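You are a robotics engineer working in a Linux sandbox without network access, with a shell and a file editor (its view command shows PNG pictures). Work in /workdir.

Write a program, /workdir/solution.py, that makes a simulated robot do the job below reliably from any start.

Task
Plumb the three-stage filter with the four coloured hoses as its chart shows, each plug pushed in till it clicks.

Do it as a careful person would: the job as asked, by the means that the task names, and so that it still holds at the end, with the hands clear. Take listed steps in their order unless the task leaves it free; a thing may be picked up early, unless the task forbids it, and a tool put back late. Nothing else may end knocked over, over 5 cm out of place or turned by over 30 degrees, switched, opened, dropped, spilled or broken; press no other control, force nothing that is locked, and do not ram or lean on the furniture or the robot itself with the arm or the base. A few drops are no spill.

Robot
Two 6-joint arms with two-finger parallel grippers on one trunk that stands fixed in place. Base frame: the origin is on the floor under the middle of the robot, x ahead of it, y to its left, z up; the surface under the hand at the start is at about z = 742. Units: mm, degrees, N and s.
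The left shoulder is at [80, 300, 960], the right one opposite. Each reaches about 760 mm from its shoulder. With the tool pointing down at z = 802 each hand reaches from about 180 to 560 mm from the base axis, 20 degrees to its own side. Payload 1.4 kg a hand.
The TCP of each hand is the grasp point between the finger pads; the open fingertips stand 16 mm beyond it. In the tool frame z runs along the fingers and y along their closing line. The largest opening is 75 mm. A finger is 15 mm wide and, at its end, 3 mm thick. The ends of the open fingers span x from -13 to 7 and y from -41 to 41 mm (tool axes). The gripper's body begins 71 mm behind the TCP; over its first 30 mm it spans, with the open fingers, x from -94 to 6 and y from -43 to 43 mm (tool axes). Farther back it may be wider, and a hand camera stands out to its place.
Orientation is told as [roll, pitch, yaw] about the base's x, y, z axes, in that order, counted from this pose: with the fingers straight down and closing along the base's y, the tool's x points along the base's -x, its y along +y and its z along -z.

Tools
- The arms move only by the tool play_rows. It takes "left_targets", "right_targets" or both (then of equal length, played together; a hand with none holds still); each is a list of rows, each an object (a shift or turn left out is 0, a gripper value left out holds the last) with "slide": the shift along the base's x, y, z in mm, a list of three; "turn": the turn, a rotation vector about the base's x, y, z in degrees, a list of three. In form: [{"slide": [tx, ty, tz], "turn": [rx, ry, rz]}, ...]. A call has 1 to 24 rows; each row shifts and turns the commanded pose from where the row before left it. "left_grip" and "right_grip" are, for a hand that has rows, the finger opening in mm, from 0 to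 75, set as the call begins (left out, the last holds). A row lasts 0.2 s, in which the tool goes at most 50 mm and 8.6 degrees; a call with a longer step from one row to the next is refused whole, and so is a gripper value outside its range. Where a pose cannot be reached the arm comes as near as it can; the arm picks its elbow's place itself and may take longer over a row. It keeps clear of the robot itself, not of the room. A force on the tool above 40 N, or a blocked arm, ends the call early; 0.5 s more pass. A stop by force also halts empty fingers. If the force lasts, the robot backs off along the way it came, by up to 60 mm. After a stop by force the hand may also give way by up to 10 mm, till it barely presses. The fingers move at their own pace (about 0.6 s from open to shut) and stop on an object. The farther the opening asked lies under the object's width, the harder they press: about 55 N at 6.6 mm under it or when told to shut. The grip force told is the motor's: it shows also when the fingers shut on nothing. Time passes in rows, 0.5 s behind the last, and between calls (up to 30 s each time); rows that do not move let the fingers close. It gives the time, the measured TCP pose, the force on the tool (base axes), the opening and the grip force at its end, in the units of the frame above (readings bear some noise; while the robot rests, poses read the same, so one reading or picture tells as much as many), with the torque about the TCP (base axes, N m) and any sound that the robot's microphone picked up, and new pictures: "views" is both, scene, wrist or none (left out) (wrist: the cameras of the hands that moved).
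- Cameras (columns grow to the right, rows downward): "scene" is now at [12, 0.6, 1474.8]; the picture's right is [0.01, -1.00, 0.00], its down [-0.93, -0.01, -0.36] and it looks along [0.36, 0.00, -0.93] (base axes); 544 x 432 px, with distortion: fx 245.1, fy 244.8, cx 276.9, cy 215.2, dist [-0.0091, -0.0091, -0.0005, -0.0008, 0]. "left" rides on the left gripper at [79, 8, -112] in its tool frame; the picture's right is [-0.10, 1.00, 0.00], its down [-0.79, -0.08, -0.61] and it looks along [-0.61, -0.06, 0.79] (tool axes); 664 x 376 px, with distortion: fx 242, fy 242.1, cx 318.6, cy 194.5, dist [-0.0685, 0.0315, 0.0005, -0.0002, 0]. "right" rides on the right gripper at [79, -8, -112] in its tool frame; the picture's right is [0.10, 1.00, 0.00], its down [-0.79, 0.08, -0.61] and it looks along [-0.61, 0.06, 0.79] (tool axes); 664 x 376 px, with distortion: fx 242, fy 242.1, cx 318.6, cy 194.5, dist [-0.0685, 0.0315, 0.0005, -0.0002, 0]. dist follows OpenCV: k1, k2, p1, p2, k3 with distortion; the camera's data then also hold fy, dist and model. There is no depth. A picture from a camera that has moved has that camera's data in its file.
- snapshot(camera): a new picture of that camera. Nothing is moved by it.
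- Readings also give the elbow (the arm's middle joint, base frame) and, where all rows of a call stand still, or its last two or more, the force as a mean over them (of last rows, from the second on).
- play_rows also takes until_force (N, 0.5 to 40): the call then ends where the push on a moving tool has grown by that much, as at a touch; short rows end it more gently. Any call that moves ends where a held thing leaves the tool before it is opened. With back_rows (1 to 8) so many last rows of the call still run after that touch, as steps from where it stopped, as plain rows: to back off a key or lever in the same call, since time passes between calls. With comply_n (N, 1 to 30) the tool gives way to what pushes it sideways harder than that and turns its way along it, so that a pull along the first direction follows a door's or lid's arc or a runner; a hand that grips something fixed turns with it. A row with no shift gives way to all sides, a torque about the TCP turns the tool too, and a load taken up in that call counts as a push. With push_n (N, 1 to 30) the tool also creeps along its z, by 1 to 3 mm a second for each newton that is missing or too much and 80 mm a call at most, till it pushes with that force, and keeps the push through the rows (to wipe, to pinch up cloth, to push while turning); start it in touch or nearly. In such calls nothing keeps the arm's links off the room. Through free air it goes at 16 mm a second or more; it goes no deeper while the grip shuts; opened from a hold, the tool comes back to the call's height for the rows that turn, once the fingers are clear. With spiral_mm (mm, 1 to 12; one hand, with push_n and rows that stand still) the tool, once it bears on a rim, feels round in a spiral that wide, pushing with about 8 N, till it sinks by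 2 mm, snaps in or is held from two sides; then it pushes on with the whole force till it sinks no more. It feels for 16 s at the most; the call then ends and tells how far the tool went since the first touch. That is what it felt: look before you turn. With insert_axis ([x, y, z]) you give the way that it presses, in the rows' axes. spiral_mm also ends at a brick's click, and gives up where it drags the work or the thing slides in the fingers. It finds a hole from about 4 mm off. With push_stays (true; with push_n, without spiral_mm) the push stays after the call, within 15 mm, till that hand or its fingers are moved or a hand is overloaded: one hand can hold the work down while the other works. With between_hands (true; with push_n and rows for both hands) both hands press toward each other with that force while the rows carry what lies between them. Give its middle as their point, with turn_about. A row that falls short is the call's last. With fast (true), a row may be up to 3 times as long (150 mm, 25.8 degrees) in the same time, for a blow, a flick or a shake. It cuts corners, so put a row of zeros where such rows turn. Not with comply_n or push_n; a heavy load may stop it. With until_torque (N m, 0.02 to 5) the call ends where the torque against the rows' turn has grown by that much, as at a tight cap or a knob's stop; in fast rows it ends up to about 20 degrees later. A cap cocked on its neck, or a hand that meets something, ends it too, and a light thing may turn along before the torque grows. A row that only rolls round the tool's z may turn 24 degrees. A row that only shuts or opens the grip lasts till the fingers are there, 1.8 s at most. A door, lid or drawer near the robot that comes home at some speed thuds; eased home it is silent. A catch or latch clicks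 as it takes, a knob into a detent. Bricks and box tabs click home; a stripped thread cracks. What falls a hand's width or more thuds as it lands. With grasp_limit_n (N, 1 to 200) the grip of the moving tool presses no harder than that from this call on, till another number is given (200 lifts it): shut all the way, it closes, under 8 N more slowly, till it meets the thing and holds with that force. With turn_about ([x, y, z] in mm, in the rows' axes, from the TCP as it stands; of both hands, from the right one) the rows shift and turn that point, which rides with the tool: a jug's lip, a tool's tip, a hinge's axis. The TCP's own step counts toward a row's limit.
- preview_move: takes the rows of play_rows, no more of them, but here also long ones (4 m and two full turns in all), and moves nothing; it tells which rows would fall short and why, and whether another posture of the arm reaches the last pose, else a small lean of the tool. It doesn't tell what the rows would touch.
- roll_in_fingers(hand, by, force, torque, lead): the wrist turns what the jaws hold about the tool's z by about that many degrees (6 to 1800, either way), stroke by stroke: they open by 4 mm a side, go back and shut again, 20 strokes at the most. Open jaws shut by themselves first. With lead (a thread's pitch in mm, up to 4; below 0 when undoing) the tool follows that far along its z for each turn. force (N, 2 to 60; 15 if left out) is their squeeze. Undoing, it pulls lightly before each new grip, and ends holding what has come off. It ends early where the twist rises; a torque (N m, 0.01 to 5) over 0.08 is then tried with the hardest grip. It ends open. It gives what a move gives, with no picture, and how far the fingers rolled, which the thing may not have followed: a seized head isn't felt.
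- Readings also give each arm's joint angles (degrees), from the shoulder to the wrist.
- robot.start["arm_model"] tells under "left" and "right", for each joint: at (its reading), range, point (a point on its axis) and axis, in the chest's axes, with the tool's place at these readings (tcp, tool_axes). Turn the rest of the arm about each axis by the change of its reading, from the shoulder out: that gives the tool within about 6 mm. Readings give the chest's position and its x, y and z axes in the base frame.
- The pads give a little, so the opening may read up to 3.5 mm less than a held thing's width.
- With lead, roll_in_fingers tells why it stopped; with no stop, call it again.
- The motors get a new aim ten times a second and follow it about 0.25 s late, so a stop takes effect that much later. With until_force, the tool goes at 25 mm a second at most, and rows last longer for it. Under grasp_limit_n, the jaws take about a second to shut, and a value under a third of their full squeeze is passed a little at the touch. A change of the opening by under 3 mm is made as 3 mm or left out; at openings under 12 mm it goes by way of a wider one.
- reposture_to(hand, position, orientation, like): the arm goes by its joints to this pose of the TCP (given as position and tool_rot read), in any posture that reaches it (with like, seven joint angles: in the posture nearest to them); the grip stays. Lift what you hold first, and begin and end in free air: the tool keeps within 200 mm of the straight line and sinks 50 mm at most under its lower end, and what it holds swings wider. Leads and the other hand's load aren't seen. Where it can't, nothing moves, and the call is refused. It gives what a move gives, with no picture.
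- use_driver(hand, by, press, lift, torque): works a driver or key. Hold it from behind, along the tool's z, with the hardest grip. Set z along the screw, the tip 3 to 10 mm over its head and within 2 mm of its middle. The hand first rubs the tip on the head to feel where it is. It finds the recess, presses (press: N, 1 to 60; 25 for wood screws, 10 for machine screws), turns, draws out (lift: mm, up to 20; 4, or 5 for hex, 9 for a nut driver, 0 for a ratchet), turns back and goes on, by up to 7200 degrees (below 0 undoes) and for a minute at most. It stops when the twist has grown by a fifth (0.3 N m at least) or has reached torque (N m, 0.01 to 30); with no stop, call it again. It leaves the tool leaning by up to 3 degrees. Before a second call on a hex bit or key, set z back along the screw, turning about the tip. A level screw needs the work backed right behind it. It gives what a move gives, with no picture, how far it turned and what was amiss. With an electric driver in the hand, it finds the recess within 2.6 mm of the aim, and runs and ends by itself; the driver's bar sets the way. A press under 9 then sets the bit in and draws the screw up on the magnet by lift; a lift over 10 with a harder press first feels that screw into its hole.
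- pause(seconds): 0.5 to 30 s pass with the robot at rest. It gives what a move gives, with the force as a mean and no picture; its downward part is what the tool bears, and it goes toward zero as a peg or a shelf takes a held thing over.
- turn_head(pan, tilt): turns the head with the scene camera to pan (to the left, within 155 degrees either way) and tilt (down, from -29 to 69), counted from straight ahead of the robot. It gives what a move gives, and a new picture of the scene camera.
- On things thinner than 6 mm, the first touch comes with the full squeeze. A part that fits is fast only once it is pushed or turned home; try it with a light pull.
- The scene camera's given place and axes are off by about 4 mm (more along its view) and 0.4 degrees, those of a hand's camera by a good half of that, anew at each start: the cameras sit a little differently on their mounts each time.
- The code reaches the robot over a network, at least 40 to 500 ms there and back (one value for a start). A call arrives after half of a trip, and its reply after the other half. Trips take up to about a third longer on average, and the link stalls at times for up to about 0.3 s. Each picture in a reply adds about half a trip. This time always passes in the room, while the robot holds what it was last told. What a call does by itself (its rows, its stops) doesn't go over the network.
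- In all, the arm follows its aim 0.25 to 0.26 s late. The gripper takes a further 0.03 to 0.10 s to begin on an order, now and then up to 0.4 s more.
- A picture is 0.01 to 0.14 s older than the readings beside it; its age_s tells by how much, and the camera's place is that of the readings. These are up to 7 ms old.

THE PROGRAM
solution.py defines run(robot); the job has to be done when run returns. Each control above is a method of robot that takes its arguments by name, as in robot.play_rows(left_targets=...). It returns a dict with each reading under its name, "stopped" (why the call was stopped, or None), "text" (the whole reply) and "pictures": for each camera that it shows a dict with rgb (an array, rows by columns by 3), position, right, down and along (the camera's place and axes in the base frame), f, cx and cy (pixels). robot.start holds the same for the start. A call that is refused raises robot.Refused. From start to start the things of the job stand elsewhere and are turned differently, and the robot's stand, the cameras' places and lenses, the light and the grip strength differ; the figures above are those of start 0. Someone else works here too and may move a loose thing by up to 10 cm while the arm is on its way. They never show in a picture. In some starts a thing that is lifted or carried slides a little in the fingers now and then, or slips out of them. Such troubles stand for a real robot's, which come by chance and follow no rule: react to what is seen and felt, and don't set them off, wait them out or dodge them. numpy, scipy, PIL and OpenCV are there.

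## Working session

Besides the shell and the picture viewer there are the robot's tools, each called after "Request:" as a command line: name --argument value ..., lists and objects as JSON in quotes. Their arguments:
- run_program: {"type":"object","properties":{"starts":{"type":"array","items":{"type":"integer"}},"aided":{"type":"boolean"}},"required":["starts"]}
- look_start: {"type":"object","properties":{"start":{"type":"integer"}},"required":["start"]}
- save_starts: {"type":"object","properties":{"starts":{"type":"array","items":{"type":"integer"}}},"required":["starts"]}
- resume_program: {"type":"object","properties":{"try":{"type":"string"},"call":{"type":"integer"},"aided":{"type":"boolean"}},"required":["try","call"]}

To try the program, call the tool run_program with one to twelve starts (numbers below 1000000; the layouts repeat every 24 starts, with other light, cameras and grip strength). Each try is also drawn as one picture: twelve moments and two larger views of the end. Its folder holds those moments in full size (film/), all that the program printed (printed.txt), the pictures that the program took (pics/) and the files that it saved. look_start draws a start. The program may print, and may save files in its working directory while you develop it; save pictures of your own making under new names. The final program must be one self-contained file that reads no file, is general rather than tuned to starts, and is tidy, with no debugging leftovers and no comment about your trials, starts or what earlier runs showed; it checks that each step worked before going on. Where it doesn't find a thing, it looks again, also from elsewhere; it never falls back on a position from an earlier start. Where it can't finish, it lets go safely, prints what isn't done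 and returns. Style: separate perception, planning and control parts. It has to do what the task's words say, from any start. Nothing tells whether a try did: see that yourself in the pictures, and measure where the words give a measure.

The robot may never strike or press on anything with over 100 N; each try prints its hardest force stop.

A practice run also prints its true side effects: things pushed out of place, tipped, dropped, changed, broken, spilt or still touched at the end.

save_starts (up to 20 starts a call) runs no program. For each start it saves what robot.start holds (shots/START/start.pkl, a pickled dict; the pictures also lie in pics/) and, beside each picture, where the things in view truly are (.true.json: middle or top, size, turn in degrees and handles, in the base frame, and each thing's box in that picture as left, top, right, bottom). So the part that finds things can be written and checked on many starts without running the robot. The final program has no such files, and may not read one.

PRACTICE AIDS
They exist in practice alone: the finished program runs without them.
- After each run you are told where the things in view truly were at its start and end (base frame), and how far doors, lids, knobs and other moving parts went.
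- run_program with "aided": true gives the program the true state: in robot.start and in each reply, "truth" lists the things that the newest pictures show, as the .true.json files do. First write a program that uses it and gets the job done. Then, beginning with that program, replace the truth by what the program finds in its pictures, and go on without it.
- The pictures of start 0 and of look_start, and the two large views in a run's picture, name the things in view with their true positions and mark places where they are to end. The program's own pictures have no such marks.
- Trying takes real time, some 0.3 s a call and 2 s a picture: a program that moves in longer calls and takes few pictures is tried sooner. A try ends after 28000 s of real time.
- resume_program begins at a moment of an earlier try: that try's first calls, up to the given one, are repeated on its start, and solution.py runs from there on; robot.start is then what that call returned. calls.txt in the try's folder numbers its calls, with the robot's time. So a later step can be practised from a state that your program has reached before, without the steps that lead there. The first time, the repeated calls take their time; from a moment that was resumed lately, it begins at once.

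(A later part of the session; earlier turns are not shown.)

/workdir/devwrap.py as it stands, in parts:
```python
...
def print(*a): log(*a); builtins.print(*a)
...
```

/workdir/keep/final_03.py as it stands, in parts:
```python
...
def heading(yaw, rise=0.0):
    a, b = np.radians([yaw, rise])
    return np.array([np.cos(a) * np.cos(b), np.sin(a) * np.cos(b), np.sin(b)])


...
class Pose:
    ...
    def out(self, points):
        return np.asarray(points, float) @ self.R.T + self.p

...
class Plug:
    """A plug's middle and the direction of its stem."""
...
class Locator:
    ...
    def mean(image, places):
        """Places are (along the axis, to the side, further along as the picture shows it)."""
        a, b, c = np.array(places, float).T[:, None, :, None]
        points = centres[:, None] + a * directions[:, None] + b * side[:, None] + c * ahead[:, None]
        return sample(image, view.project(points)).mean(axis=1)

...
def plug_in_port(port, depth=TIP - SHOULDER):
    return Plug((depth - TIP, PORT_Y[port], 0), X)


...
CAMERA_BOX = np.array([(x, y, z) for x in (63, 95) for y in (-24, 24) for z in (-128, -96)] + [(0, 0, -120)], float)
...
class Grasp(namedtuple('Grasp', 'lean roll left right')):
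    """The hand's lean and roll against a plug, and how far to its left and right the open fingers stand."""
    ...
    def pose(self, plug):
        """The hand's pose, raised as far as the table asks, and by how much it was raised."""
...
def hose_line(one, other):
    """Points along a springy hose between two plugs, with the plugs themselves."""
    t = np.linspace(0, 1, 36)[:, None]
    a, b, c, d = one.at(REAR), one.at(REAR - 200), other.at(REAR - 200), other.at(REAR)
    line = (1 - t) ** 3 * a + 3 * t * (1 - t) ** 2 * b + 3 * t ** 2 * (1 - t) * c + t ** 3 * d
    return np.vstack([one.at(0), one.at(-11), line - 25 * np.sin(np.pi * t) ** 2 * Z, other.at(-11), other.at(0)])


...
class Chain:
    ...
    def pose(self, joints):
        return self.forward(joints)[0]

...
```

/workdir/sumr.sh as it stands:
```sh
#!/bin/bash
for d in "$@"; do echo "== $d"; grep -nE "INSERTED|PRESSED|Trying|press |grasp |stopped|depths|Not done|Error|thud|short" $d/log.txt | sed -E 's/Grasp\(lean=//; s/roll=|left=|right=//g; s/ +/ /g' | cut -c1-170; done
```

View /workdir/v/a.png

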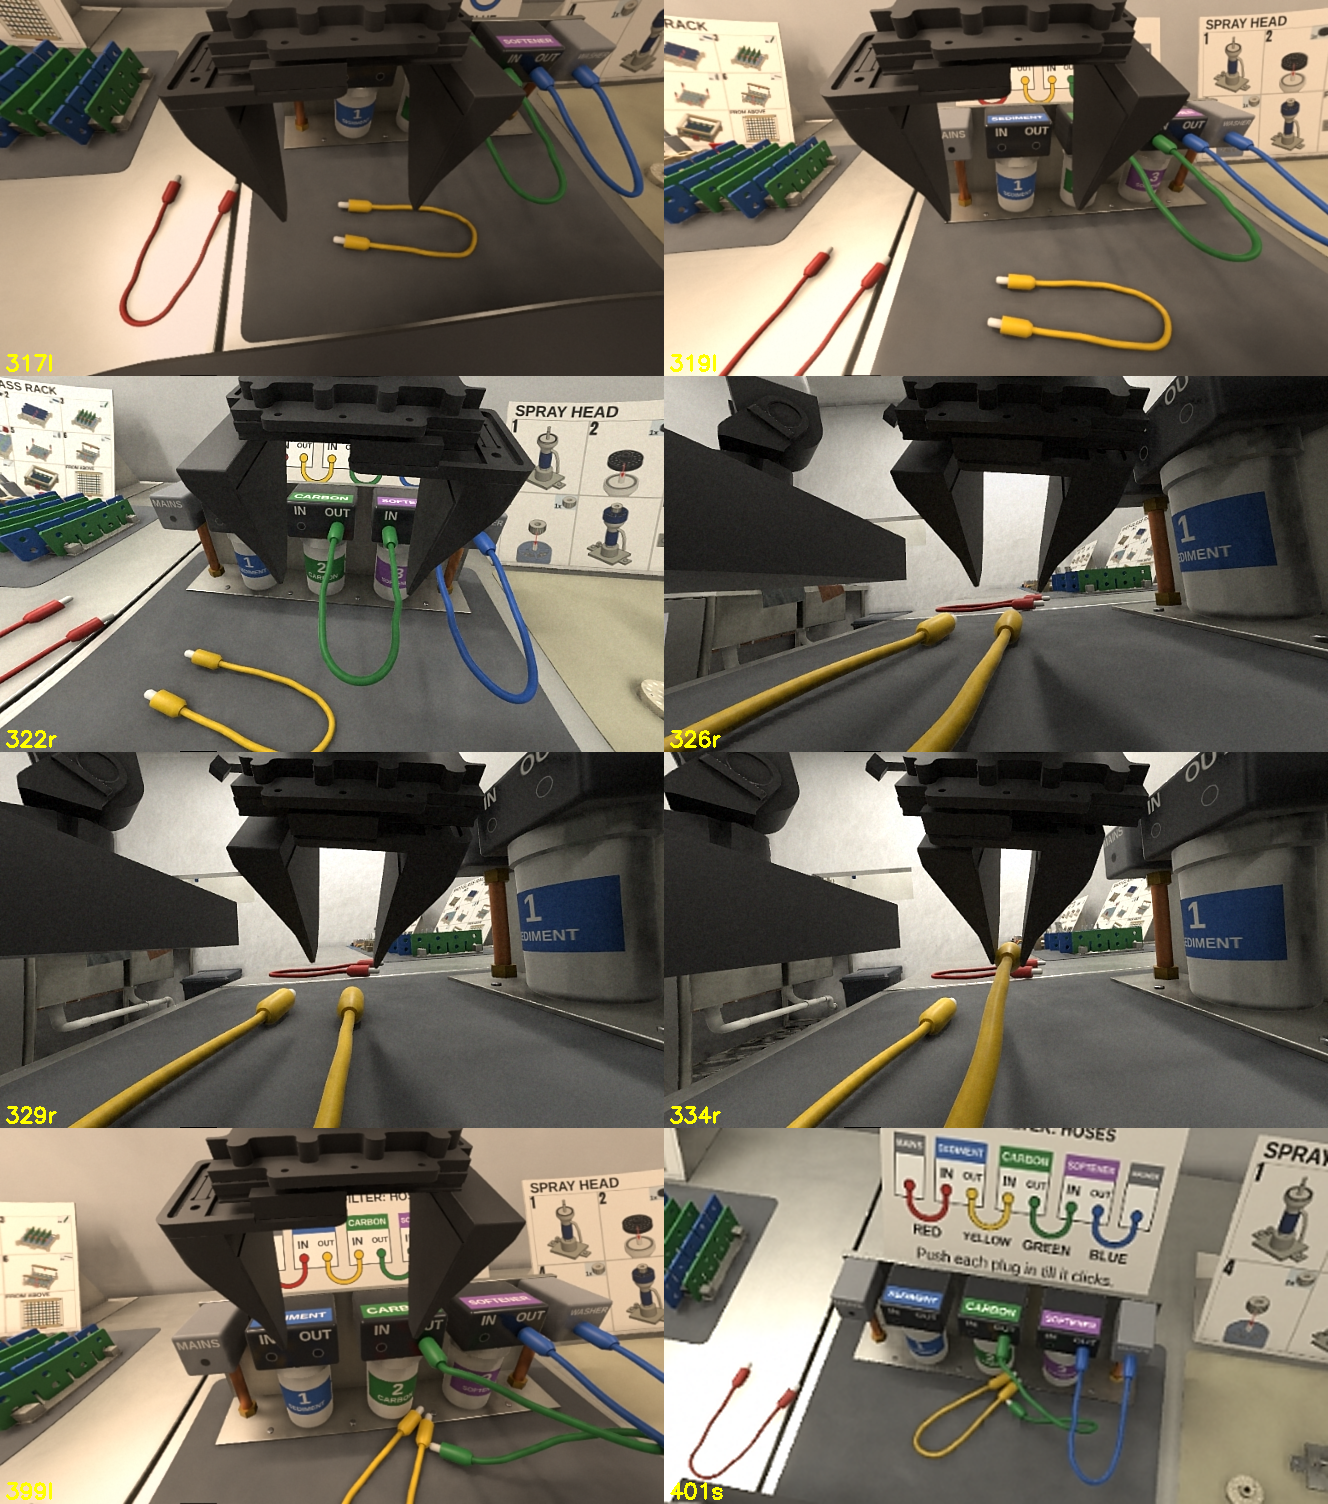

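```bash
cd /workdir && cat > t48.py <<'E'
import re,glob,numpy as np,importlib.util
spec=importlib.util.spec_from_file_location('S','/workdir/keep/final_03.py'); S=importlib.util.module_from_spec(spec); spec.loader.exec_module(S)
num=lambda s:np.array([float(x) for x in s.split()])
import itertools
cam=np.array([a+t*(b-a) for a,b in itertools.combinations(S.CAMERA_BOX[:8],2) for t in (0,.25,.5,.75,1)])
rows=[]
for f in sorted(glob.glob('runs/0[123]*/log.txt')):
    plugged=set(); L=open(f).read().split('\n')
    for i,l in enumerate(L):
        m=re.search(r'INSERTED (\d)',l)
        if m: plugged.add(int(m[1]))
        m=re.match(r'\s+grasp (\S+) (\w+) \[(.*?)\] yaw (\S+) rise (\S+) sc (\S+) Grasp\(lean=(\S+), roll=(\S+), left=(\S+), right=(\S+)\)',l)
        if not m: continue
        try: g=S.Grasp(*[float(x) for x in m.groups()[6:]])
        except ValueError: continue
        plug=S.Plug(num(m[3]),S.heading(float(m[4]),float(m[5])))
        loops=[S.hose_line(S.plug_in_port(a),S.plug_in_port(a+1)) for a in (0,2,4,6) if a in plugged and a+1 in plugged]
        if not loops: continue
        loops=np.vstack(loops); pose,_=g.pose(plug); c=pose.out(cam)
        over=loops[loops[:,2]>c[:,2].min()]
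        d=S.cKDTree(c[:,:2]).query(over[:,:2])[0].min() if len(over) else 999
        nxt=next((x.strip() for x in L[i+1:] if re.search('INSERTED|Trying|plan |grasp ',x)),'')
        rows.append((d,f.split('/')[1],float(m[1]),m[2],plug.centre.round(),float(m[4]),g.lean,g.roll,c.mean(0).round(),len(plugged)%2,nxt[:50]))
rows.sort(key=lambda r:r[0]); print(len(rows))
for r in rows[:32]: print('%.0f'%r[0],*r[1:])
print(S.hose_line(S.plug_in_port(4),S.plug_in_port(5))[::3].round())
E
python t48.py; python t47.py | grep 033_
```

```text
416
1 033_start4800 14.1 right [-114.  121. -116.] 84.6 50.0 -10.0 [-127.  -36. -118.] 0 Trying again: the hand met something.
1 027_start2410 4.09 left [ -67.   33. -116.] 41.6 42.0 20.0 [-168.  -43.  -23.] 0 INSERTED 4 True
1 019_start50 5.44 right [ -47.   53. -118.] 32.0 42.0 0.0 [-178.  -28.  -86.] 0 INSERTED 3 True
4 022_start85 4.46 left [ -87.  258. -116.] 75.1 35.0 0.0 [-126.  108.  -87.] 1 Trying again: the plug is no longer where it was s
7 033_start4800 9.83 left [ -10.  -26. -113.] -13.9 35.0 -10.0 [-166.    3. -120.] 0 Trying again: the plug is no longer where it was s
7 019_start42 3.86 right [ -49. -143. -118.] -23.8 28.0 -10.0 [-184.  -96.  -51.] 0 INSERTED 6 True
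8 033_start4800 8.36 left [ -16.  -25. -113.] -9.4 35.0 0.0 [-170.    1. -123.] 0 Trying again: the plug is no longer where it was s
8 033_start4800 9.73 left [ -12.  -25. -113.] -13.4 42.0 -10.0 [-165.    4. -140.] 0 Trying again: the plug is no longer where it was s
9 033_start4800 10.44 left [ -11.  -26. -114.] -15.0 35.0 -10.0 [-165.    5. -117.] 0 Trying again: the plug is no longer where it was s
11 033_start4800 11.34 left [  -8.  -26. -114.] -14.8 42.0 -10.0 [-162.    7. -128.] 0 Trying again: the plug is no longer where it was s
18 033_start4800 4.59 left [ -59.  -86. -119.] 9.4 35.0 0.0 [-206. -110.  -68.] 0 Trying again: a finger came down on something.
19 033_start4800 5.45 right [ -58.  -86. -120.] 8.6 35.0 0.0 [-203. -108.  -63.] 0 INSERTED 5 True
21 033_start4800 10.19 left [ -15.  -25. -113.] -11.4 35.0 10.0 [-167.   16. -122.] 0 Trying again: the plug is no longer where it was s
36 033_start4800 24.53 left [ -10.  -32. -119.] -27.9 55.0 -10.0 [-151.   38. -108.] 0 Trying again: the hand met something.
37 021_start48 3.33 left [ -63.  -17. -120.] -3.7 35.0 -10.0 [-211.  -16.  -62.] 1 INSERTED 4 True
38 027_start2417 9.65 left [ -81.  137. -115.] 47.9 55.0 0.0 [-176.   32.  -49.] 1 INSERTED 2 False
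39 029_start2414 15.63 left [ -84.  244. -115.] 48.7 55.0 0.0 [-177.  138.  -45.] 1 Trying again: the plug is held too flat to be aime
39 033_start4800 16.4 left [ -13.  -31. -118.] -32.6 42.0 -20.0 [-151.   40.  -89.] 0 Trying again: the hand met something.
40 028_start2417 15.4 left [ -79.  137. -115.] 46.6 55.0 0.0 [-177.   34.  -49.] 1 Trying again: the plug is no longer where it was s
40 027_start2404 9.64 left [ -73.  129. -115.] 42.7 55.0 0.0 [-178.   33.  -48.] 1 INSERTED 2 True
40 021_start48 1.55 right [ -61. -128. -118.] -4.7 35.0 -10.0 [-210. -124.  -65.] 1 INSERTED 6 True
41 027_start2417 9.7 left [ -80.  240. -116.] 46.1 55.0 0.0 [-177.  139.  -44.] 1 INSERTED 0 True
41 029_start2414 15.95 left [ -79.  131. -114.] 44.2 55.0 0.0 [-179.   33.  -43.] 1 Trying again: the plug is held too flat to be aime
41 033_start4800 22.06 left [ -12.  -31. -118.] -30.3 50.0 -10.0 [-151.   43. -104.] 0 Trying again: the hand met something.
41 028_start2406 16.49 left [ -66.  123. -115.] 39.1 55.0 10.0 [-175.   34.  -45.] 1 Trying again: the plug is held too flat to be aime
42 033_start4800 21.38 left [ -12.  -31. -118.] -30.7 50.0 -10.0 [-150.   44. -105.] 0 Trying again: the hand met something.
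42 033_start4800 21.57 left [ -12.  -31. -118.] -30.9 50.0 -10.0 [-150.   44. -104.] 0 Trying again: the hand met something.
42 033_start4800 23.75 left [ -12.  -31. -118.] -30.9 50.0 -10.0 [-150.   44. -106.] 0 Trying again: the hand met something.
42 033_start4800 21.61 left [ -12.  -31. -118.] -30.2 55.0 -10.0 [-150.   44. -117.] 0 Trying again: the hand met something.
43 033_start4800 23.79 left [ -12.  -31. -118.] -31.0 50.0 -10.0 [-150.   44. -105.] 0 Trying again: the hand met something.
43 033_start4800 23.43 left [ -11.  -31. -118.] -30.4 55.0 -10.0 [-149.   45. -114.] 0 Trying again: the hand met something.
43 033_start4800 20.65 left [ -12.  -31. -118.] -31.3 50.0 -10.0 [-150.   45. -106.] 0 Trying again: the hand met something.
[[ -10.  -22.    0.]
 [ -49.  -22.   -0.]
 [ -93.  -24.   -3.]
 [-128.  -28.   -9.]
 [-154.  -34.  -15.]
 [-172.  -41.  -21.]
 [-181.  -49.  -25.]
 [-181.  -56.  -25.]
 [-172.  -64.  -21.]
 [-154.  -71.  -15.]
 [-128.  -77.   -9.]
 [ -93.  -81.   -3.]
 [ -49.  -83.   -0.]
 [ -10.  -83.    0.]]
033_start4800 call 239 seen 6.6 hand 0.2 y -3.5 z 1.3 perp 2.3 lean 24 sc 0.78 again stops 0
033_start4803 call 332 seen 8.2 hand 8.2 y 0.4 z -0.2 perp -0.1 lean 35 sc 0.76 INSERTED 4 False stops 2
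033_start4803 call 428 seen 7.9 hand 8.2 y 0.1 z 0.5 perp 0.7 lean 36 sc 0.64 INSERTED 6 False stops 1
033_start4807 call 276 seen 0.2 hand 0.5 y 0.9 z -1.4 perp 0.7 lean 35 sc 0.87 again stops 0
033_start4817 call 87 seen -0.3 hand 0.2 y 1.9 z -1.9 perp 1.2 lean 34 sc 0.78 again stops 0
033_start4818 call 270 seen 2.0 hand 8.6 y 0.4 z 3.2 perp -1.2 lean 37 sc 0.64 INSERTED 3 True stops 0
033_start4821 call 145 seen -0.1 hand 0.3 y -1.1 z -3.2 perp 1.1 lean 34 sc 0.85 again stops 0
033_start4821 call 207 seen -0.1 hand 0.3 y 2.4 z -2.6 perp 0.9 lean 34 sc 0.65 again stops 0
033_start4821 call 229 seen 0.2 hand 0.3 y 2.4 z 0.4 perp 0.3 lean 34 sc 0.63 again stops 0
033_start4821 call 259 seen 0.0 hand 0.2 y 0.4 z -4.3 perp 0.6 lean 34 sc 0.61 again stops 0
033_start4821 call 286 seen 0.0 hand 0.1 y 2.9 z -0.8 perp 0.3 lean 33 sc 0.63 again stops 0
033_start4821 call 307 seen 0.1 hand 0.3 y -0.3 z -2.2 perp 0.6 lean 34 sc 0.63 Trying again: the plug did not go into its port. stops 0
033_start4821 call 353 seen 14.4 hand 8.2 y 0.7 z -0.2 perp 2.2 lean 29 sc 0.83 INSERTED 5 True stops 0
033_start4821 call 395 seen -0.1 hand 0.2 y -1.2 z -2.2 perp 1.3 lean 40 sc 0.71 again stops 0
033_start4821 call 490 seen 5.2 hand 5.2 y 0.2 z 2.5 perp -0.1 lean 31 sc 0.72 INSERTED 2 True stops 1
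033_start4822 call 272 seen 1.7 hand 8.6 y 0.5 z 1.7 perp -0.3 lean 41 sc 0.75 INSERTED 2 True stops 0
033_start4800 294 494.2 r 16 [409.1, 78.2, 957.9] [2.2, -63.2, -5.2] F [4.9, 1.1, -2.8] gap 14.5 55.0 stopped in row 12 (right hand): the force on the tool passed its limit at 44 N (the rea | next: Trying again: the hand met something.
033_start4800 295 496.7 r 8 [403.6, 47.7, 955.4] [15.1, -63.3, -30.2] F [2.4, -4.4, -3.5] gap 14.5 55.5 stopped in row 8 (right hand): the force on the tool passed its limit at 40 N (the re | next: Letting go: the hand met something.
033_start4800 298 501.0 r 18 [425.2, -34.1, 994.4] [49.3, -53.5, -74.1] F [0.9, -1.7, -5.9] gap 32.5 0.1 stopped in row 6 (right hand): the force on the tool passed its limit at 50 N (the r | next: 299 502.4 reposture_to
033_start4800 300 503.9 r 15 [472.5, -107.9, 947.4] [42.8, -39.7, -72.3] F [-2.5, 2.2, -6.8] gap 32.5 0.0 stopped in row 4 (right hand): the force on the tool passed its limit at 52 N (the  | next: 301 505.1 reposture_to
033_start4800 302 506.6 r 15 [475.7, -116.4, 929.7] [45.1, -32.2, -74.3] F [-3.1, 5.2, -6.8] gap 32.5 0.0 stopped in row 4 (right hand): the force on the tool passed its limit at 55 N (the  | next: 303 507.8 reposture_to
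033_start4800 304 509.2 r 15 [471.7, -119.9, 916.8] [43.8, -29.3, -72.9] F [-3.3, 5.8, -6.6] gap 32.5 0.0 stopped in row 4 (right hand): the force on the tool passed its limit at 55 N (the  | next: 305 510.4 reposture_to
033_start4800 306 511.8 r 15 [473.7, -118.5, 917.3] [44.9, -27.9, -74.6] F [-2.9, 4.9, -6.7] gap 32.5 0.1 stopped in row 4 (right hand): the force on the tool passed its limit at 54 N (the  | next: 307 513.0 reposture_to
033_start4800 308 514.3 r 15 [477.0, -118.6, 919.2] [46.1, -26.4, -76.0] F [-1.9, 5.6, -6.6] gap 32.5 0.1 stopped in row 4 (right hand): the force on the tool passed its limit at 59 N (the  | next: 309 515.5 reposture_to
033_start4800 310 516.8 r 15 [476.4, -119.0, 916.6] [45.1, -25.8, -75.5] F [-2.1, 5.1, -6.3] gap 32.5 0.1 stopped in row 4 (right hand): the force on the tool passed its limit at 57 N (the  | next: 311 518.0 reposture_to
033_start4800 312 519.4 r 15 [472.8, -118.7, 912.5] [43.9, -25.3, -74.7] F [-2.3, 6.3, -6.1] gap 32.5 0.1 stopped in row 4 (right hand): the force on the tool passed its limit at 48 N (the  | next: 313 520.6 reposture_to
033_start4800 314 521.9 r 15 [476.4, -119.2, 914.9] [44.1, -25.1, -75.5] F [-3.1, 4.5, -5.7] gap 32.5 0.1 stopped in row 4 (right hand): the force on the tool passed its limit at 58 N (the  | next: 315 523.2 reposture_to
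033_start4800 316 524.5 r 15 [476.7, -119.7, 915.8] [44.2, -24.6, -76.1] F [-2.0, 4.7, -4.8] gap 32.5 0.0 stopped in row 4 (right hand): the force on the tool passed its limit at 61 N (the  | next: 317 525.7 reposture_to
033_start4800 318 527.1 r 15 [473.9, -120.1, 911.7] [42.9, -24.8, -75.0] F [-2.1, 5.9, -4.6] gap 32.5 0.0 stopped in row 4 (right hand): the force on the tool passed its limit at 55 N (the  | next: 319 528.2 reposture_to
033_start4800 320 529.6 r 15 [474.8, -120.9, 913.9] [43.6, -24.4, -76.2] F [-2.3, 5.4, -5.1] gap 32.5 0.0 stopped in row 4 (right hand): the force on the tool passed its limit at 59 N (the  | next: 321 530.8 reposture_to
033_start4800 322 532.1 r 15 [473.1, -121.8, 913.4] [42.5, -25.0, -75.7] F [-2.2, 5.4, -7.1] gap 32.5 0.0 stopped in row 4 (right hand): the force on the tool passed its limit at 57 N (the  | next: 323 533.4 reposture_to
033_start4800 324 534.7 r 15 [475.8, -122.5, 914.8] [43.5, -24.4, -76.8] F [-2.5, 5.2, -4.3] gap 32.5 0.0 stopped in row 4 (right hand): the force on the tool passed its limit at 60 N (the  | next: 325 535.9 reposture_to
033_start4800 326 537.2 r 14 [476.1, -122.2, 914.4] [42.4, -24.6, -76.2] F [-3.3, 5.0, -5.7] gap 32.5 0.1 stopped in row 4 (right hand): the force on the tool passed its limit at 58 N (the  | next: 327 538.4 reposture_to
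033_start4800 328 539.7 r 14 [475.8, -123.4, 912.6] [41.8, -24.5, -76.0] F [-3.5, 5.0, -5.0] gap 32.5 0.1 stopped in row 4 (right hand): the force on the tool passed its limit at 58 N (the  | next: 329 540.9 reposture_to
033_start4800 330 542.3 r 15 [471.7, -123.6, 908.6] [40.4, -24.6, -75.0] F [-4.5, 4.0, -6.3] gap 32.5 0.1 stopped in row 4 (right hand): the force on the tool passed its limit at 51 N (the  | next: 331 543.5 reposture_to
033_start4800 332 544.8 r 14 [476.7, -123.5, 914.0] [41.7, -24.1, -76.6] F [-2.7, 6.2, -5.8] gap 32.5 0.1 stopped in row 4 (right hand): the force on the tool passed its limit at 61 N (the  | next: 333 546.0 reposture_to
033_start4800 334 547.4 r 14 [471.6, -124.7, 908.7] [40.1, -24.5, -75.6] F [-2.7, 4.5, -4.5] gap 32.5 0.1 stopped in row 4 (right hand): the force on the tool passed its limit at 48 N (the  | next: 335 548.6 reposture_to
033_start4800 336 549.9 r 14 [474.6, -125.2, 911.6] [41.1, -24.2, -76.6] F [-3.0, 3.6, -5.9] gap 32.5 0.0 stopped in row 4 (right hand): the force on the tool passed its limit at 59 N (the  | next: 337 551.1 reposture_to
033_start4800 338 552.5 r 14 [469.1, -129.5, 907.3] [39.5, -24.7, -74.7] F [-1.9, 8.6, -8.3] gap 32.5 0.0 stopped in row 4 (right hand): the force on the tool passed its limit at 56 N (the  | next: 339 553.7 reposture_to
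033_start4800 340 555.1 r 14 [468.7, -130.9, 904.8] [39.8, -24.3, -74.8] F [-2.3, 8.8, -9.1] gap 32.5 0.2 stopped in row 4 (right hand): the force on the tool passed its limit at 62 N (the  | next: 341 556.2 reposture_to
033_start4800 342 557.6 r 14 [470.6, -126.5, 907.4] [39.6, -24.1, -75.8] F [-3.4, 4.4, -5.1] gap 32.5 0.0 stopped in row 4 (right hand): the force on the tool passed its limit at 48 N (the  | next: 343 558.8 reposture_to
033_start4800 344 560.2 r 14 [469.3, -129.0, 905.3] [38.6, -24.5, -74.5] F [-3.8, 4.4, -6.8] gap 32.5 0.1 stopped in row 4 (right hand): the force on the tool passed its limit at 56 N (the  | next: 345 561.4 reposture_to
033_start4800 346 562.8 r 14 [468.2, -132.3, 905.2] [38.5, -24.4, -74.3] F [-2.4, 11.6, -11.0] gap 32.5 0.1 stopped in row 4 (right hand): the force on the tool passed its limit at 56 N (th | next: 347 564.0 reposture_to
033_start4800 348 565.3 r 14 [469.2, -128.0, 904.8] [38.3, -24.0, -75.2] F [-0.8, 6.4, -2.9] gap 32.5 0.2 stopped in row 4 (right hand): the force on the tool passed its limit at 48 N (the  | next: 349 566.5 reposture_to
033_start4800 350 568.0 r 15 [473.8, -127.1, 911.3] [39.1, -24.2, -75.7] F [-2.8, 5.0, -4.1] gap 32.5 0.0 stopped in row 5 (right hand): the force on the tool passed its limit at 60 N (the  | next: 351 569.2 reposture_to
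033_start4800 352 570.8 r 15 [469.8, -140.8, 919.9] [36.4, -25.3, -73.8] F [-2.5, -0.4, -0.3] gap 32.5 0.1 stopped in row 5 (right hand): the force on the tool passed its limit at 51 N (the | next: 353 572.5 reposture_to   thud
033_start4800 365 592.7 l 4 [396.8, 84.3, 875.2] [13.8, -66.6, -34.9] F [-3.6, 0.2, 5.0] gap 22.3 3.1 stopped in row 4 (left hand): the force on the tool passed its limit at 43 N (the readi | next: Trying again: the hand met something.
033_start4800 376 612.5 l 9 [407.0, 38.0, 865.2] [14.1, -68.0, -40.8] F [-8.2, 1.5, 6.3] gap 26.4 0.0 stopped in row 9 (left hand): the force on the tool passed its limit at 50 N (the readi | next: Trying again: the hand met something.
033_start4800 385 630.6 l 9 [407.6, 39.3, 876.2] [21.8, -72.7, -51.4] F [-6.5, -0.1, 6.3] gap 26.2 0.0 stopped in row 9 (left hand): the force on the tool passed its limit at 47 N (the read | next: Trying again: the hand met something.
033_start4800 396 650.2 l 9 [408.7, 38.4, 871.0] [18.4, -68.0, -47.1] F [-6.5, 0.8, 8.2] gap 25.8 0.1 stopped in row 9 (left hand): the force on the tool passed its limit at 52 N (the readi | next: Trying again: the hand met something.
033_start4800 404 665.1 l 5 [395.7, 60.1, 894.4] [10.8, -61.2, -38.7] F [-1.6, 0.1, 2.8] gap 26.5 0.0 stopped in row 5 (left hand): the force on the tool passed its limit at 40 N (the readi | next: Trying again: the hand met something.
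033_start4800 412 679.7 l 4 [396.4, 73.8, 898.5] [20.1, -62.4, -42.5] F [-4.4, 0.4, 3.9] gap 26.0 0.5 stopped in row 4 (left hand): the force on the tool passed its limit at 54 N (the readi | next: Trying again: the hand met something.
033_start4800 420 695.1 l 5 [394.5, 57.9, 890.6] [16.7, -71.8, -42.1] F [-2.8, -0.5, 3.4] gap 26.2 0.1 stopped in row 5 (left hand): the force on the tool passed its limit at 47 N (the read | next: Trying again: the hand met something.
033_start4800 428 709.9 l 5 [395.4, 62.3, 896.2] [13.2, -64.3, -41.8] F [-4.1, 2.7, 3.1] gap 25.9 0.1 stopped in row 5 (left hand): the force on the tool passed its limit at 46 N (the readi | next: Trying again: the hand met something.
033_start4800 436 725.4 l 5 [393.1, 64.6, 899.9] [-12.7, -70.7, -20.0] F [-3.5, 1.0, 3.7] gap 29.2 0.0 stopped in row 5 (left hand): the force on the tool passed its limit at 52 N (the read | next: Trying again: the hand met something.
033_start4800 444 740.1 l 4 [395.9, 59.1, 893.1] [10.3, -61.4, -38.7] F [-2.1, 1.1, 2.4] gap 26.2 0.2 stopped in row 4 (left hand): the force on the tool passed its limit at 44 N (the readi | next: Trying again: the hand met something.
033_start4800 455 759.1 l 9 [406.9, 39.0, 868.1] [16.8, -67.8, -46.2] F [-8.3, 0.7, 7.7] gap 25.9 0.1 stopped in row 9 (left hand): the force on the tool passed its limit at 48 N (the readi | next: Trying again: the hand met something.
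033_start4800 531 891.8 l 9 [407.5, 38.6, 872.7] [16.8, -68.9, -46.1] F [-6.1, -0.1, 6.9] gap 26.0 0.0 stopped in row 9 (left hand): the force on the tool passed its limit at 46 N (the read | next: Trying again: the hand met something.
033_start4800 542 911.0 l 9 [405.3, 39.6, 872.3] [17.0, -68.0, -47.3] F [-7.3, 0.8, 8.7] gap 24.7 0.1 stopped in row 9 (left hand): the force on the tool passed its limit at 44 N (the readi | next: Trying again: the hand met something.
033_start4800 553 930.5 l 9 [406.7, 41.4, 878.3] [23.5, -74.0, -53.5] F [-5.6, 1.0, 6.6] gap 22.3 0.1 stopped in row 9 (left hand): the force on the tool passed its limit at 50 N (the readi | next: Trying again: the hand met something.
033_start4800 566 952.1 l 6 [403.6, 40.4, 834.6] [22.4, -50.8, -50.3] F [-5.2, -1.5, 8.0] gap 19.7 0.0 stopped in row 6 (left hand): the force on the tool passed its limit at 42 N (the read | next: Trying again: the hand met something.
```

```bash
cd /workdir && for s in 4821 4800; do echo == $s; grep -nE "INSERTED|PRESSED|Trying|Letting|grasp |depth |touch " runs/033_start$s/log.txt | sed -E 's/Grasp\(lean=//; s/roll=|left=|right=//g; s/ +/ /g' | grep -v "other hand" | cut -c1-130 | head -70; done; for s in 4803 4815 4821; do echo == $s; grep -A1 "passed its limit" runs/033_start$s/log.txt | sed -E 's/\(the readings.*//; s/ +/ /g' | cut -c1-200; done
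```

```text
== 4821
20: grasp 0.0 left [-109.6 -74.4 -118.3] yaw 25.2 rise 2.3 sc 1.10 35, 0, 19.0, 19.0)
66: grasp 0.0 left [ -98.9 76.2 -116.5] yaw 32.0 rise 5.6 sc 1.08 35, 0, 19.0, 19.0)
106: grasp 0.0 right [ -61. -197.2 -117.5] yaw 29.4 rise 6.9 sc 1.01 35, 0, 19.0, 19.0)
145: grasp 0.0 right [-105. -84.8 -117.2] yaw -8.3 rise 3.8 sc 1.10 35, 0, 19.0, 19.0)
178: touch [ 1.4 -188.1 9.8] [ 0.9 -0.1 -1.2]
195: depth [7.4 0.3 1.7]
205: INSERTED 7 True
211: grasp 4.2 right [ -69. -78. -114.8] yaw 44.0 rise -25.5 sc 1.10 35, 20, 13.0, 19.0)
241: touch [ 0.3 -124.6 12.8] [ 0.2 -0. -0.3]
254: depth [ 0.3 -1.3 -2.1]
276: touch [ 0.4 -126.7 11.6] [ 0.2 -0. -0.3]
292: depth [ 7.7 -0.1 4. ]
302: INSERTED 6 True
317: grasp 0.0 left [-100.9 11.2 -118.5] yaw -9.8 rise 3.3 sc 1.08 35, 0, 19.0, 19.0)
348: touch [ 0.6 -85.9 14.4] [ 0.4 0. -0.5]
368: depth [ 0.3 2.5 -1.6]
387: touch [ -0.3 -83. 11.2] [-0.2 -0. 0.3]
406: depth [0.3 2.2 0.7]
426: touch [ 0.1 -82.9 10.8] [ 0.1 0. -0.1]
454: depth [ 0.3 0.3 -3.7]
478: touch [ -0. -83.3 9.9] [-0. -0. 0.]
497: depth [ 0.1 2.8 -0.5]
513: touch [ 0.1 -84.4 11.4] [ 0.1 0. -0.1]
532: depth [ 0.3 -0.1 -1.6]
534:Trying again: the plug did not go into its port.
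562: grasp 1.98 right [ -90.2 -82.3 -118.7] yaw 4.7 rise 2.8 sc 1.04 35, 10, 16.0, 19.0)
594: touch [ 0.6 -81.8 12. ] [ 0.4 -0. -0.5]
610: depth [8.1 0.3 1.6]
620: INSERTED 5 True
626: grasp 1.85 right [ -85.1 32.1 -113.4] yaw 44.0 rise -32.4 sc 1.08 42, 10, 16.0, 19.0)
660: touch [ 1.3 -22. 13.4] [ 0.8 -0.1 -1.1]
685: depth [ 0.2 -1.2 -0.8]
705: touch [ 0.2 -21.6 11.8] [ 0.1 -0. -0.2]
722: depth [8.1 0.2 3. ]
732: INSERTED 4 True
747: grasp 0.0 left [-132.7 142.3 -116.5] yaw -30.2 rise 3.5 sc 1.10 35, 0, 19.0, 19.0)
777: touch [-4.7 20.9 11.9] [-3.1 -0.2 3.9]
793: depth [7.9 0.1 1.5]
803: INSERTED 3 True
809: grasp 0.68 left [ -84.6 139.6 -114.2] yaw 48.4 rise -24.3 sc 1.10 35, 10, 16.0, 19.0)
839: touch [-0.2 81.1 12.1] [-0.2 -0. 0.2]
856: depth [ 5.2 -0.1 2.3]
861: depth [ 7.5 -0.1 1.7]
875: INSERTED 2 True
885: grasp 0.0 left [ -95.3 325.6 -119.5] yaw 6.3 rise -2.8 sc 0.99 35, 0, 19.0, 19.0)
920: touch [ 0.7 126.1 14.4] [ 0.5 0. -0.6]
938: depth [7.8 0.1 2. ]
948: INSERTED 1 True
954: grasp 0.59 left [ -79.6 242. -115.1] yaw 46.7 rise -25.5 sc 1.10 35, 10, 16.0, 19.0)
994: touch [ -0.5 189.7 10.5] [-0.3 -0. 0.4]
1011: depth [5.2 0.3 1.3]
1016: depth [7.7 0.3 1. ]
1028: INSERTED 0 True
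== 4800
19: grasp 7.72 left [ -97.3 -12.4 -117.9] yaw 4.1 rise 1.5 sc 1.10 10, 0, 19.0, 19.0)
59: grasp 0.0 right [ -86.2 -248. -119.5] yaw -34.3 rise 0.4 sc 1.07 35, 0, 19.0, 19.0)
96: grasp 0.0 left [ -74.8 113.7 -117.7] yaw -25.2 rise 3.2 sc 1.10 35, 0, 19.0, 19.0)
134: touch [ 1.5 -126.6 12.4] [ 0.9 0.1 -1.3]
148: depth [8.3 0. 1.7]
156: INSERTED 6 True
162: grasp 21.82 left [ -40.4 -209.2 -116.3] yaw -23.8 rise -20.2 sc 1.10 55, -30, 19.0, 10.0)
180:Trying again: the plug is held too flat to be aimed.
201: grasp 0.76 right [ -88.3 -261.7 -116.1] yaw -56.0 rise -21.6 sc 0.94 35, -10, 19.0, 16.0)
230: touch [ -0.2 -187.9 11.4] [-0.1 0. 0.2]
247: depth [8.1 0.6 0.7]
255: INSERTED 7 True
270: grasp 4.59 left [ -58.8 -85.5 -119. ] yaw 9.4 rise 1.9 sc 1.08 35, 0, 19.0, 19.0)
281:Trying again: a finger came down on something.
301: grasp 5.45 right [ -58. -85.6 -119.6] yaw 8.6 rise -0.2 sc 1.08 35, 0, 19.0, 19.0)
333: touch [ 0.8 -82.2 11.8] [ 0.5 -0. -0.7]
345: depth [ 8.1 -0.1 0.5]
353: INSERTED 5 True
359: grasp 2.83 left [-136.4 20. -112.5] yaw 59.5 rise -36.1 sc 1.00 35, 0, 19.0, 10.0)
399: touch [ 5.7 -25.9 9.1] [ 3.9 0.3 -4.8]
422: depth [ 0.2 -2.8 3.2]
442: touch [ 6.3 -24.1 15.7] [ 4.4 0.4 -5.4]
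465: depth [8.1 0. 2.4]
475: INSERTED 4 True
490: grasp 14.1 right [-113.9 120.9 -115.9] yaw 84.6 rise 8.5 sc 1.10 50, -10, 19.0, 16.0)
517:Trying again: the hand met something.
519:Letting go: the hand met something.
626: grasp 11.28 left [ -22.6 -25.7 -115.9] yaw -30.2 rise 13.0 sc 0.39 42, -10, 10.0, 11.5)
629:Trying again: the hand met something.
647: grasp 24.53 left [ -9.7 -31.6 -119.1] yaw -27.9 rise -0.8 sc 0.88 55, -10, 10.0, 16.0)
651:Trying again: the hand met something.
665: grasp 23.43 left [ -11.2 -31. -118.4] yaw -30.4 rise 1.8 sc 0.91 55, -10, 10.0, 16.0)
669:Trying again: the hand met something.
687: grasp 21.57 left [ -11.5 -30.8 -118.4] yaw -30.9 rise 2.5 sc 0.92 50, -10, 10.0, 16.0)
691:Trying again: the hand met something.
705: grasp 21.38 left [ -11.9 -30.6 -118. ] yaw -30.7 rise 3.1 sc 0.95 50, -10, 10.0, 16.0)
708:Trying again: the hand met something.
722: grasp 22.06 left [ -11.7 -30.7 -118.1] yaw -30.3 rise 2.7 sc 0.94 50, -10, 10.0, 16.0)
725:Trying again: the hand met something.
739: grasp 21.61 left [ -11.6 -31. -118.1] yaw -30.2 rise 2.7 sc 0.94 55, -10, 10.0, 16.0)
742:Trying again: the hand met something.
756: grasp 22.23 left [ -12.3 -30.7 -117.4] yaw -32.0 rise 5.2 sc 0.92 50, -10, 10.0, 16.0)
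759:Trying again: the hand met something.
773: grasp 20.74 left [ -12.2 -30.7 -117.8] yaw -31.4 rise 4.0 sc 0.91 55, 0, 10.0, 19.0)
776:Trying again: the hand met something.
790: grasp 23.79 left [ -11.8 -30.7 -118.1] yaw -31.0 rise 3.0 sc 0.95 50, -10, 10.0, 16.0)
793:Trying again: the hand met something.
811: grasp 20.65 left [ -12. -30.8 -118.1] yaw -31.3 rise 3.4 sc 0.93 50, -10, 10.0, 16.0)
815:Trying again: the hand met something.
829: grasp 0.6 left [ -84.3 294. -119.6] yaw -19.5 rise 0.0 sc 1.01 28, 0, 19.0, 19.0)
860: touch [ 0.6 124.2 13.4] [ 0.4 0. -0.5]
871: depth [7.8 0. 1.9]
881: INSERTED 1 True
887: grasp 0.4 left [ -87.9 247.1 -114.8] yaw 49.8 rise -26.0 sc 1.04 35, 10, 16.0, 19.0)
916: touch [ 0.4 189.9 10.1] [ 0.3 0. -0.4]
930: depth [8.4 0.1 1.7]
938: INSERTED 0 True
954: grasp 23.75 left [ -11.8 -30.9 -118. ] yaw -30.9 rise 3.5 sc 0.92 50, -10, 10.0, 16.0)
958:Trying again: the hand met something.
978: grasp 21.94 left [ -12. -30.9 -118.2] yaw -31.6 rise 3.1 sc 0.92 50, -10, 10.0, 14.5)
982:Trying again: the hand met something.
1002: grasp 23.95 left [ -12.1 -31. -118.3] yaw -31.5 rise 3.0 sc 0.92 55, -10, 10.0, 12.5)
1006:Trying again: the hand met something.
1026: grasp 16.4 left [ -12.8 -31. -117.8] yaw -32.6 rise 4.4 sc 0.84 42, -20, 10.0, 10.0)
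1036:Trying again: the hand met something.
1054: grasp 11.05 left [ -17.6 -28.3 -115.6] yaw -31.1 rise 12.8 sc 0.68 42, -10, 10.0, 11.0)
1077:Trying again: a finger came down on something.
1093: grasp 8.36 left [ -15.5 -24.7 -112.9] yaw -9.4 rise 24.3 sc 0.42 35, 0, 10.0, 10.0)
1100:Trying again: the plug is no longer where it was seen.
1118: grasp 11.34 left [ -8.3 -26.3 -113.9] yaw -14.8 rise 19.7 sc 0.56 42, -10, 10.0, 10.0)
== 4803
338 548.5 r 22 [460.3, 34.8, 879.1] [-2.4, -32.0, 3.1] F [-5.2, -2.9, -2.7] gap 15.2 56.4 stopped in row 8 (right hand): the force on the tool passed its limit at 40 N 
 press 31 14.7 
339 550.8 r 24 [460.0, 34.8, 879.3] [-1.5, -31.4, 2.5] F [-5.4, -2.8, -1.6] gap 15.2 56.1 stopped in row 9 (right hand): the force on the tool passed its limit at 40 N 
 press 34 14.45 
--
435 708.6 r 24 [461.1, -69.6, 877.5] [-2.5, -35.2, 3.2] F [-3.1, -0.6, -3.9] gap 15.2 56.3 stopped in row 8 (right hand): the force on the tool passed its limit at 40 N 
 press 34 14.65 
== 4815
93 159.4 r 23 [457.0, -119.7, 884.6] [0.9, -32.5, -1.4] F [-1.7, 0.4, -3.0] gap 14.6 51.3 stopped in row 9 (right hand): the force on the tool passed its limit at 40 N 
 press 31 16.86 
94 161.7 r 24 [456.9, -119.7, 884.7] [1.0, -32.3, -1.4] F [-0.2, 1.7, -4.0] gap 14.6 51.1 stopped in row 9 (right hand): the force on the tool passed its limit at 40 N 
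 press 34 16.53 
== 4821
498 739.1 l 23 [448.3, 83.0, 891.4] [-4.7, -34.2, -0.8] F [-0.3, -1.0, -3.4] gap 14.9 51.1 stopped in row 9 (left hand): the force on the tool passed its limit at 40 N 
 press 31 19.33 snap
```

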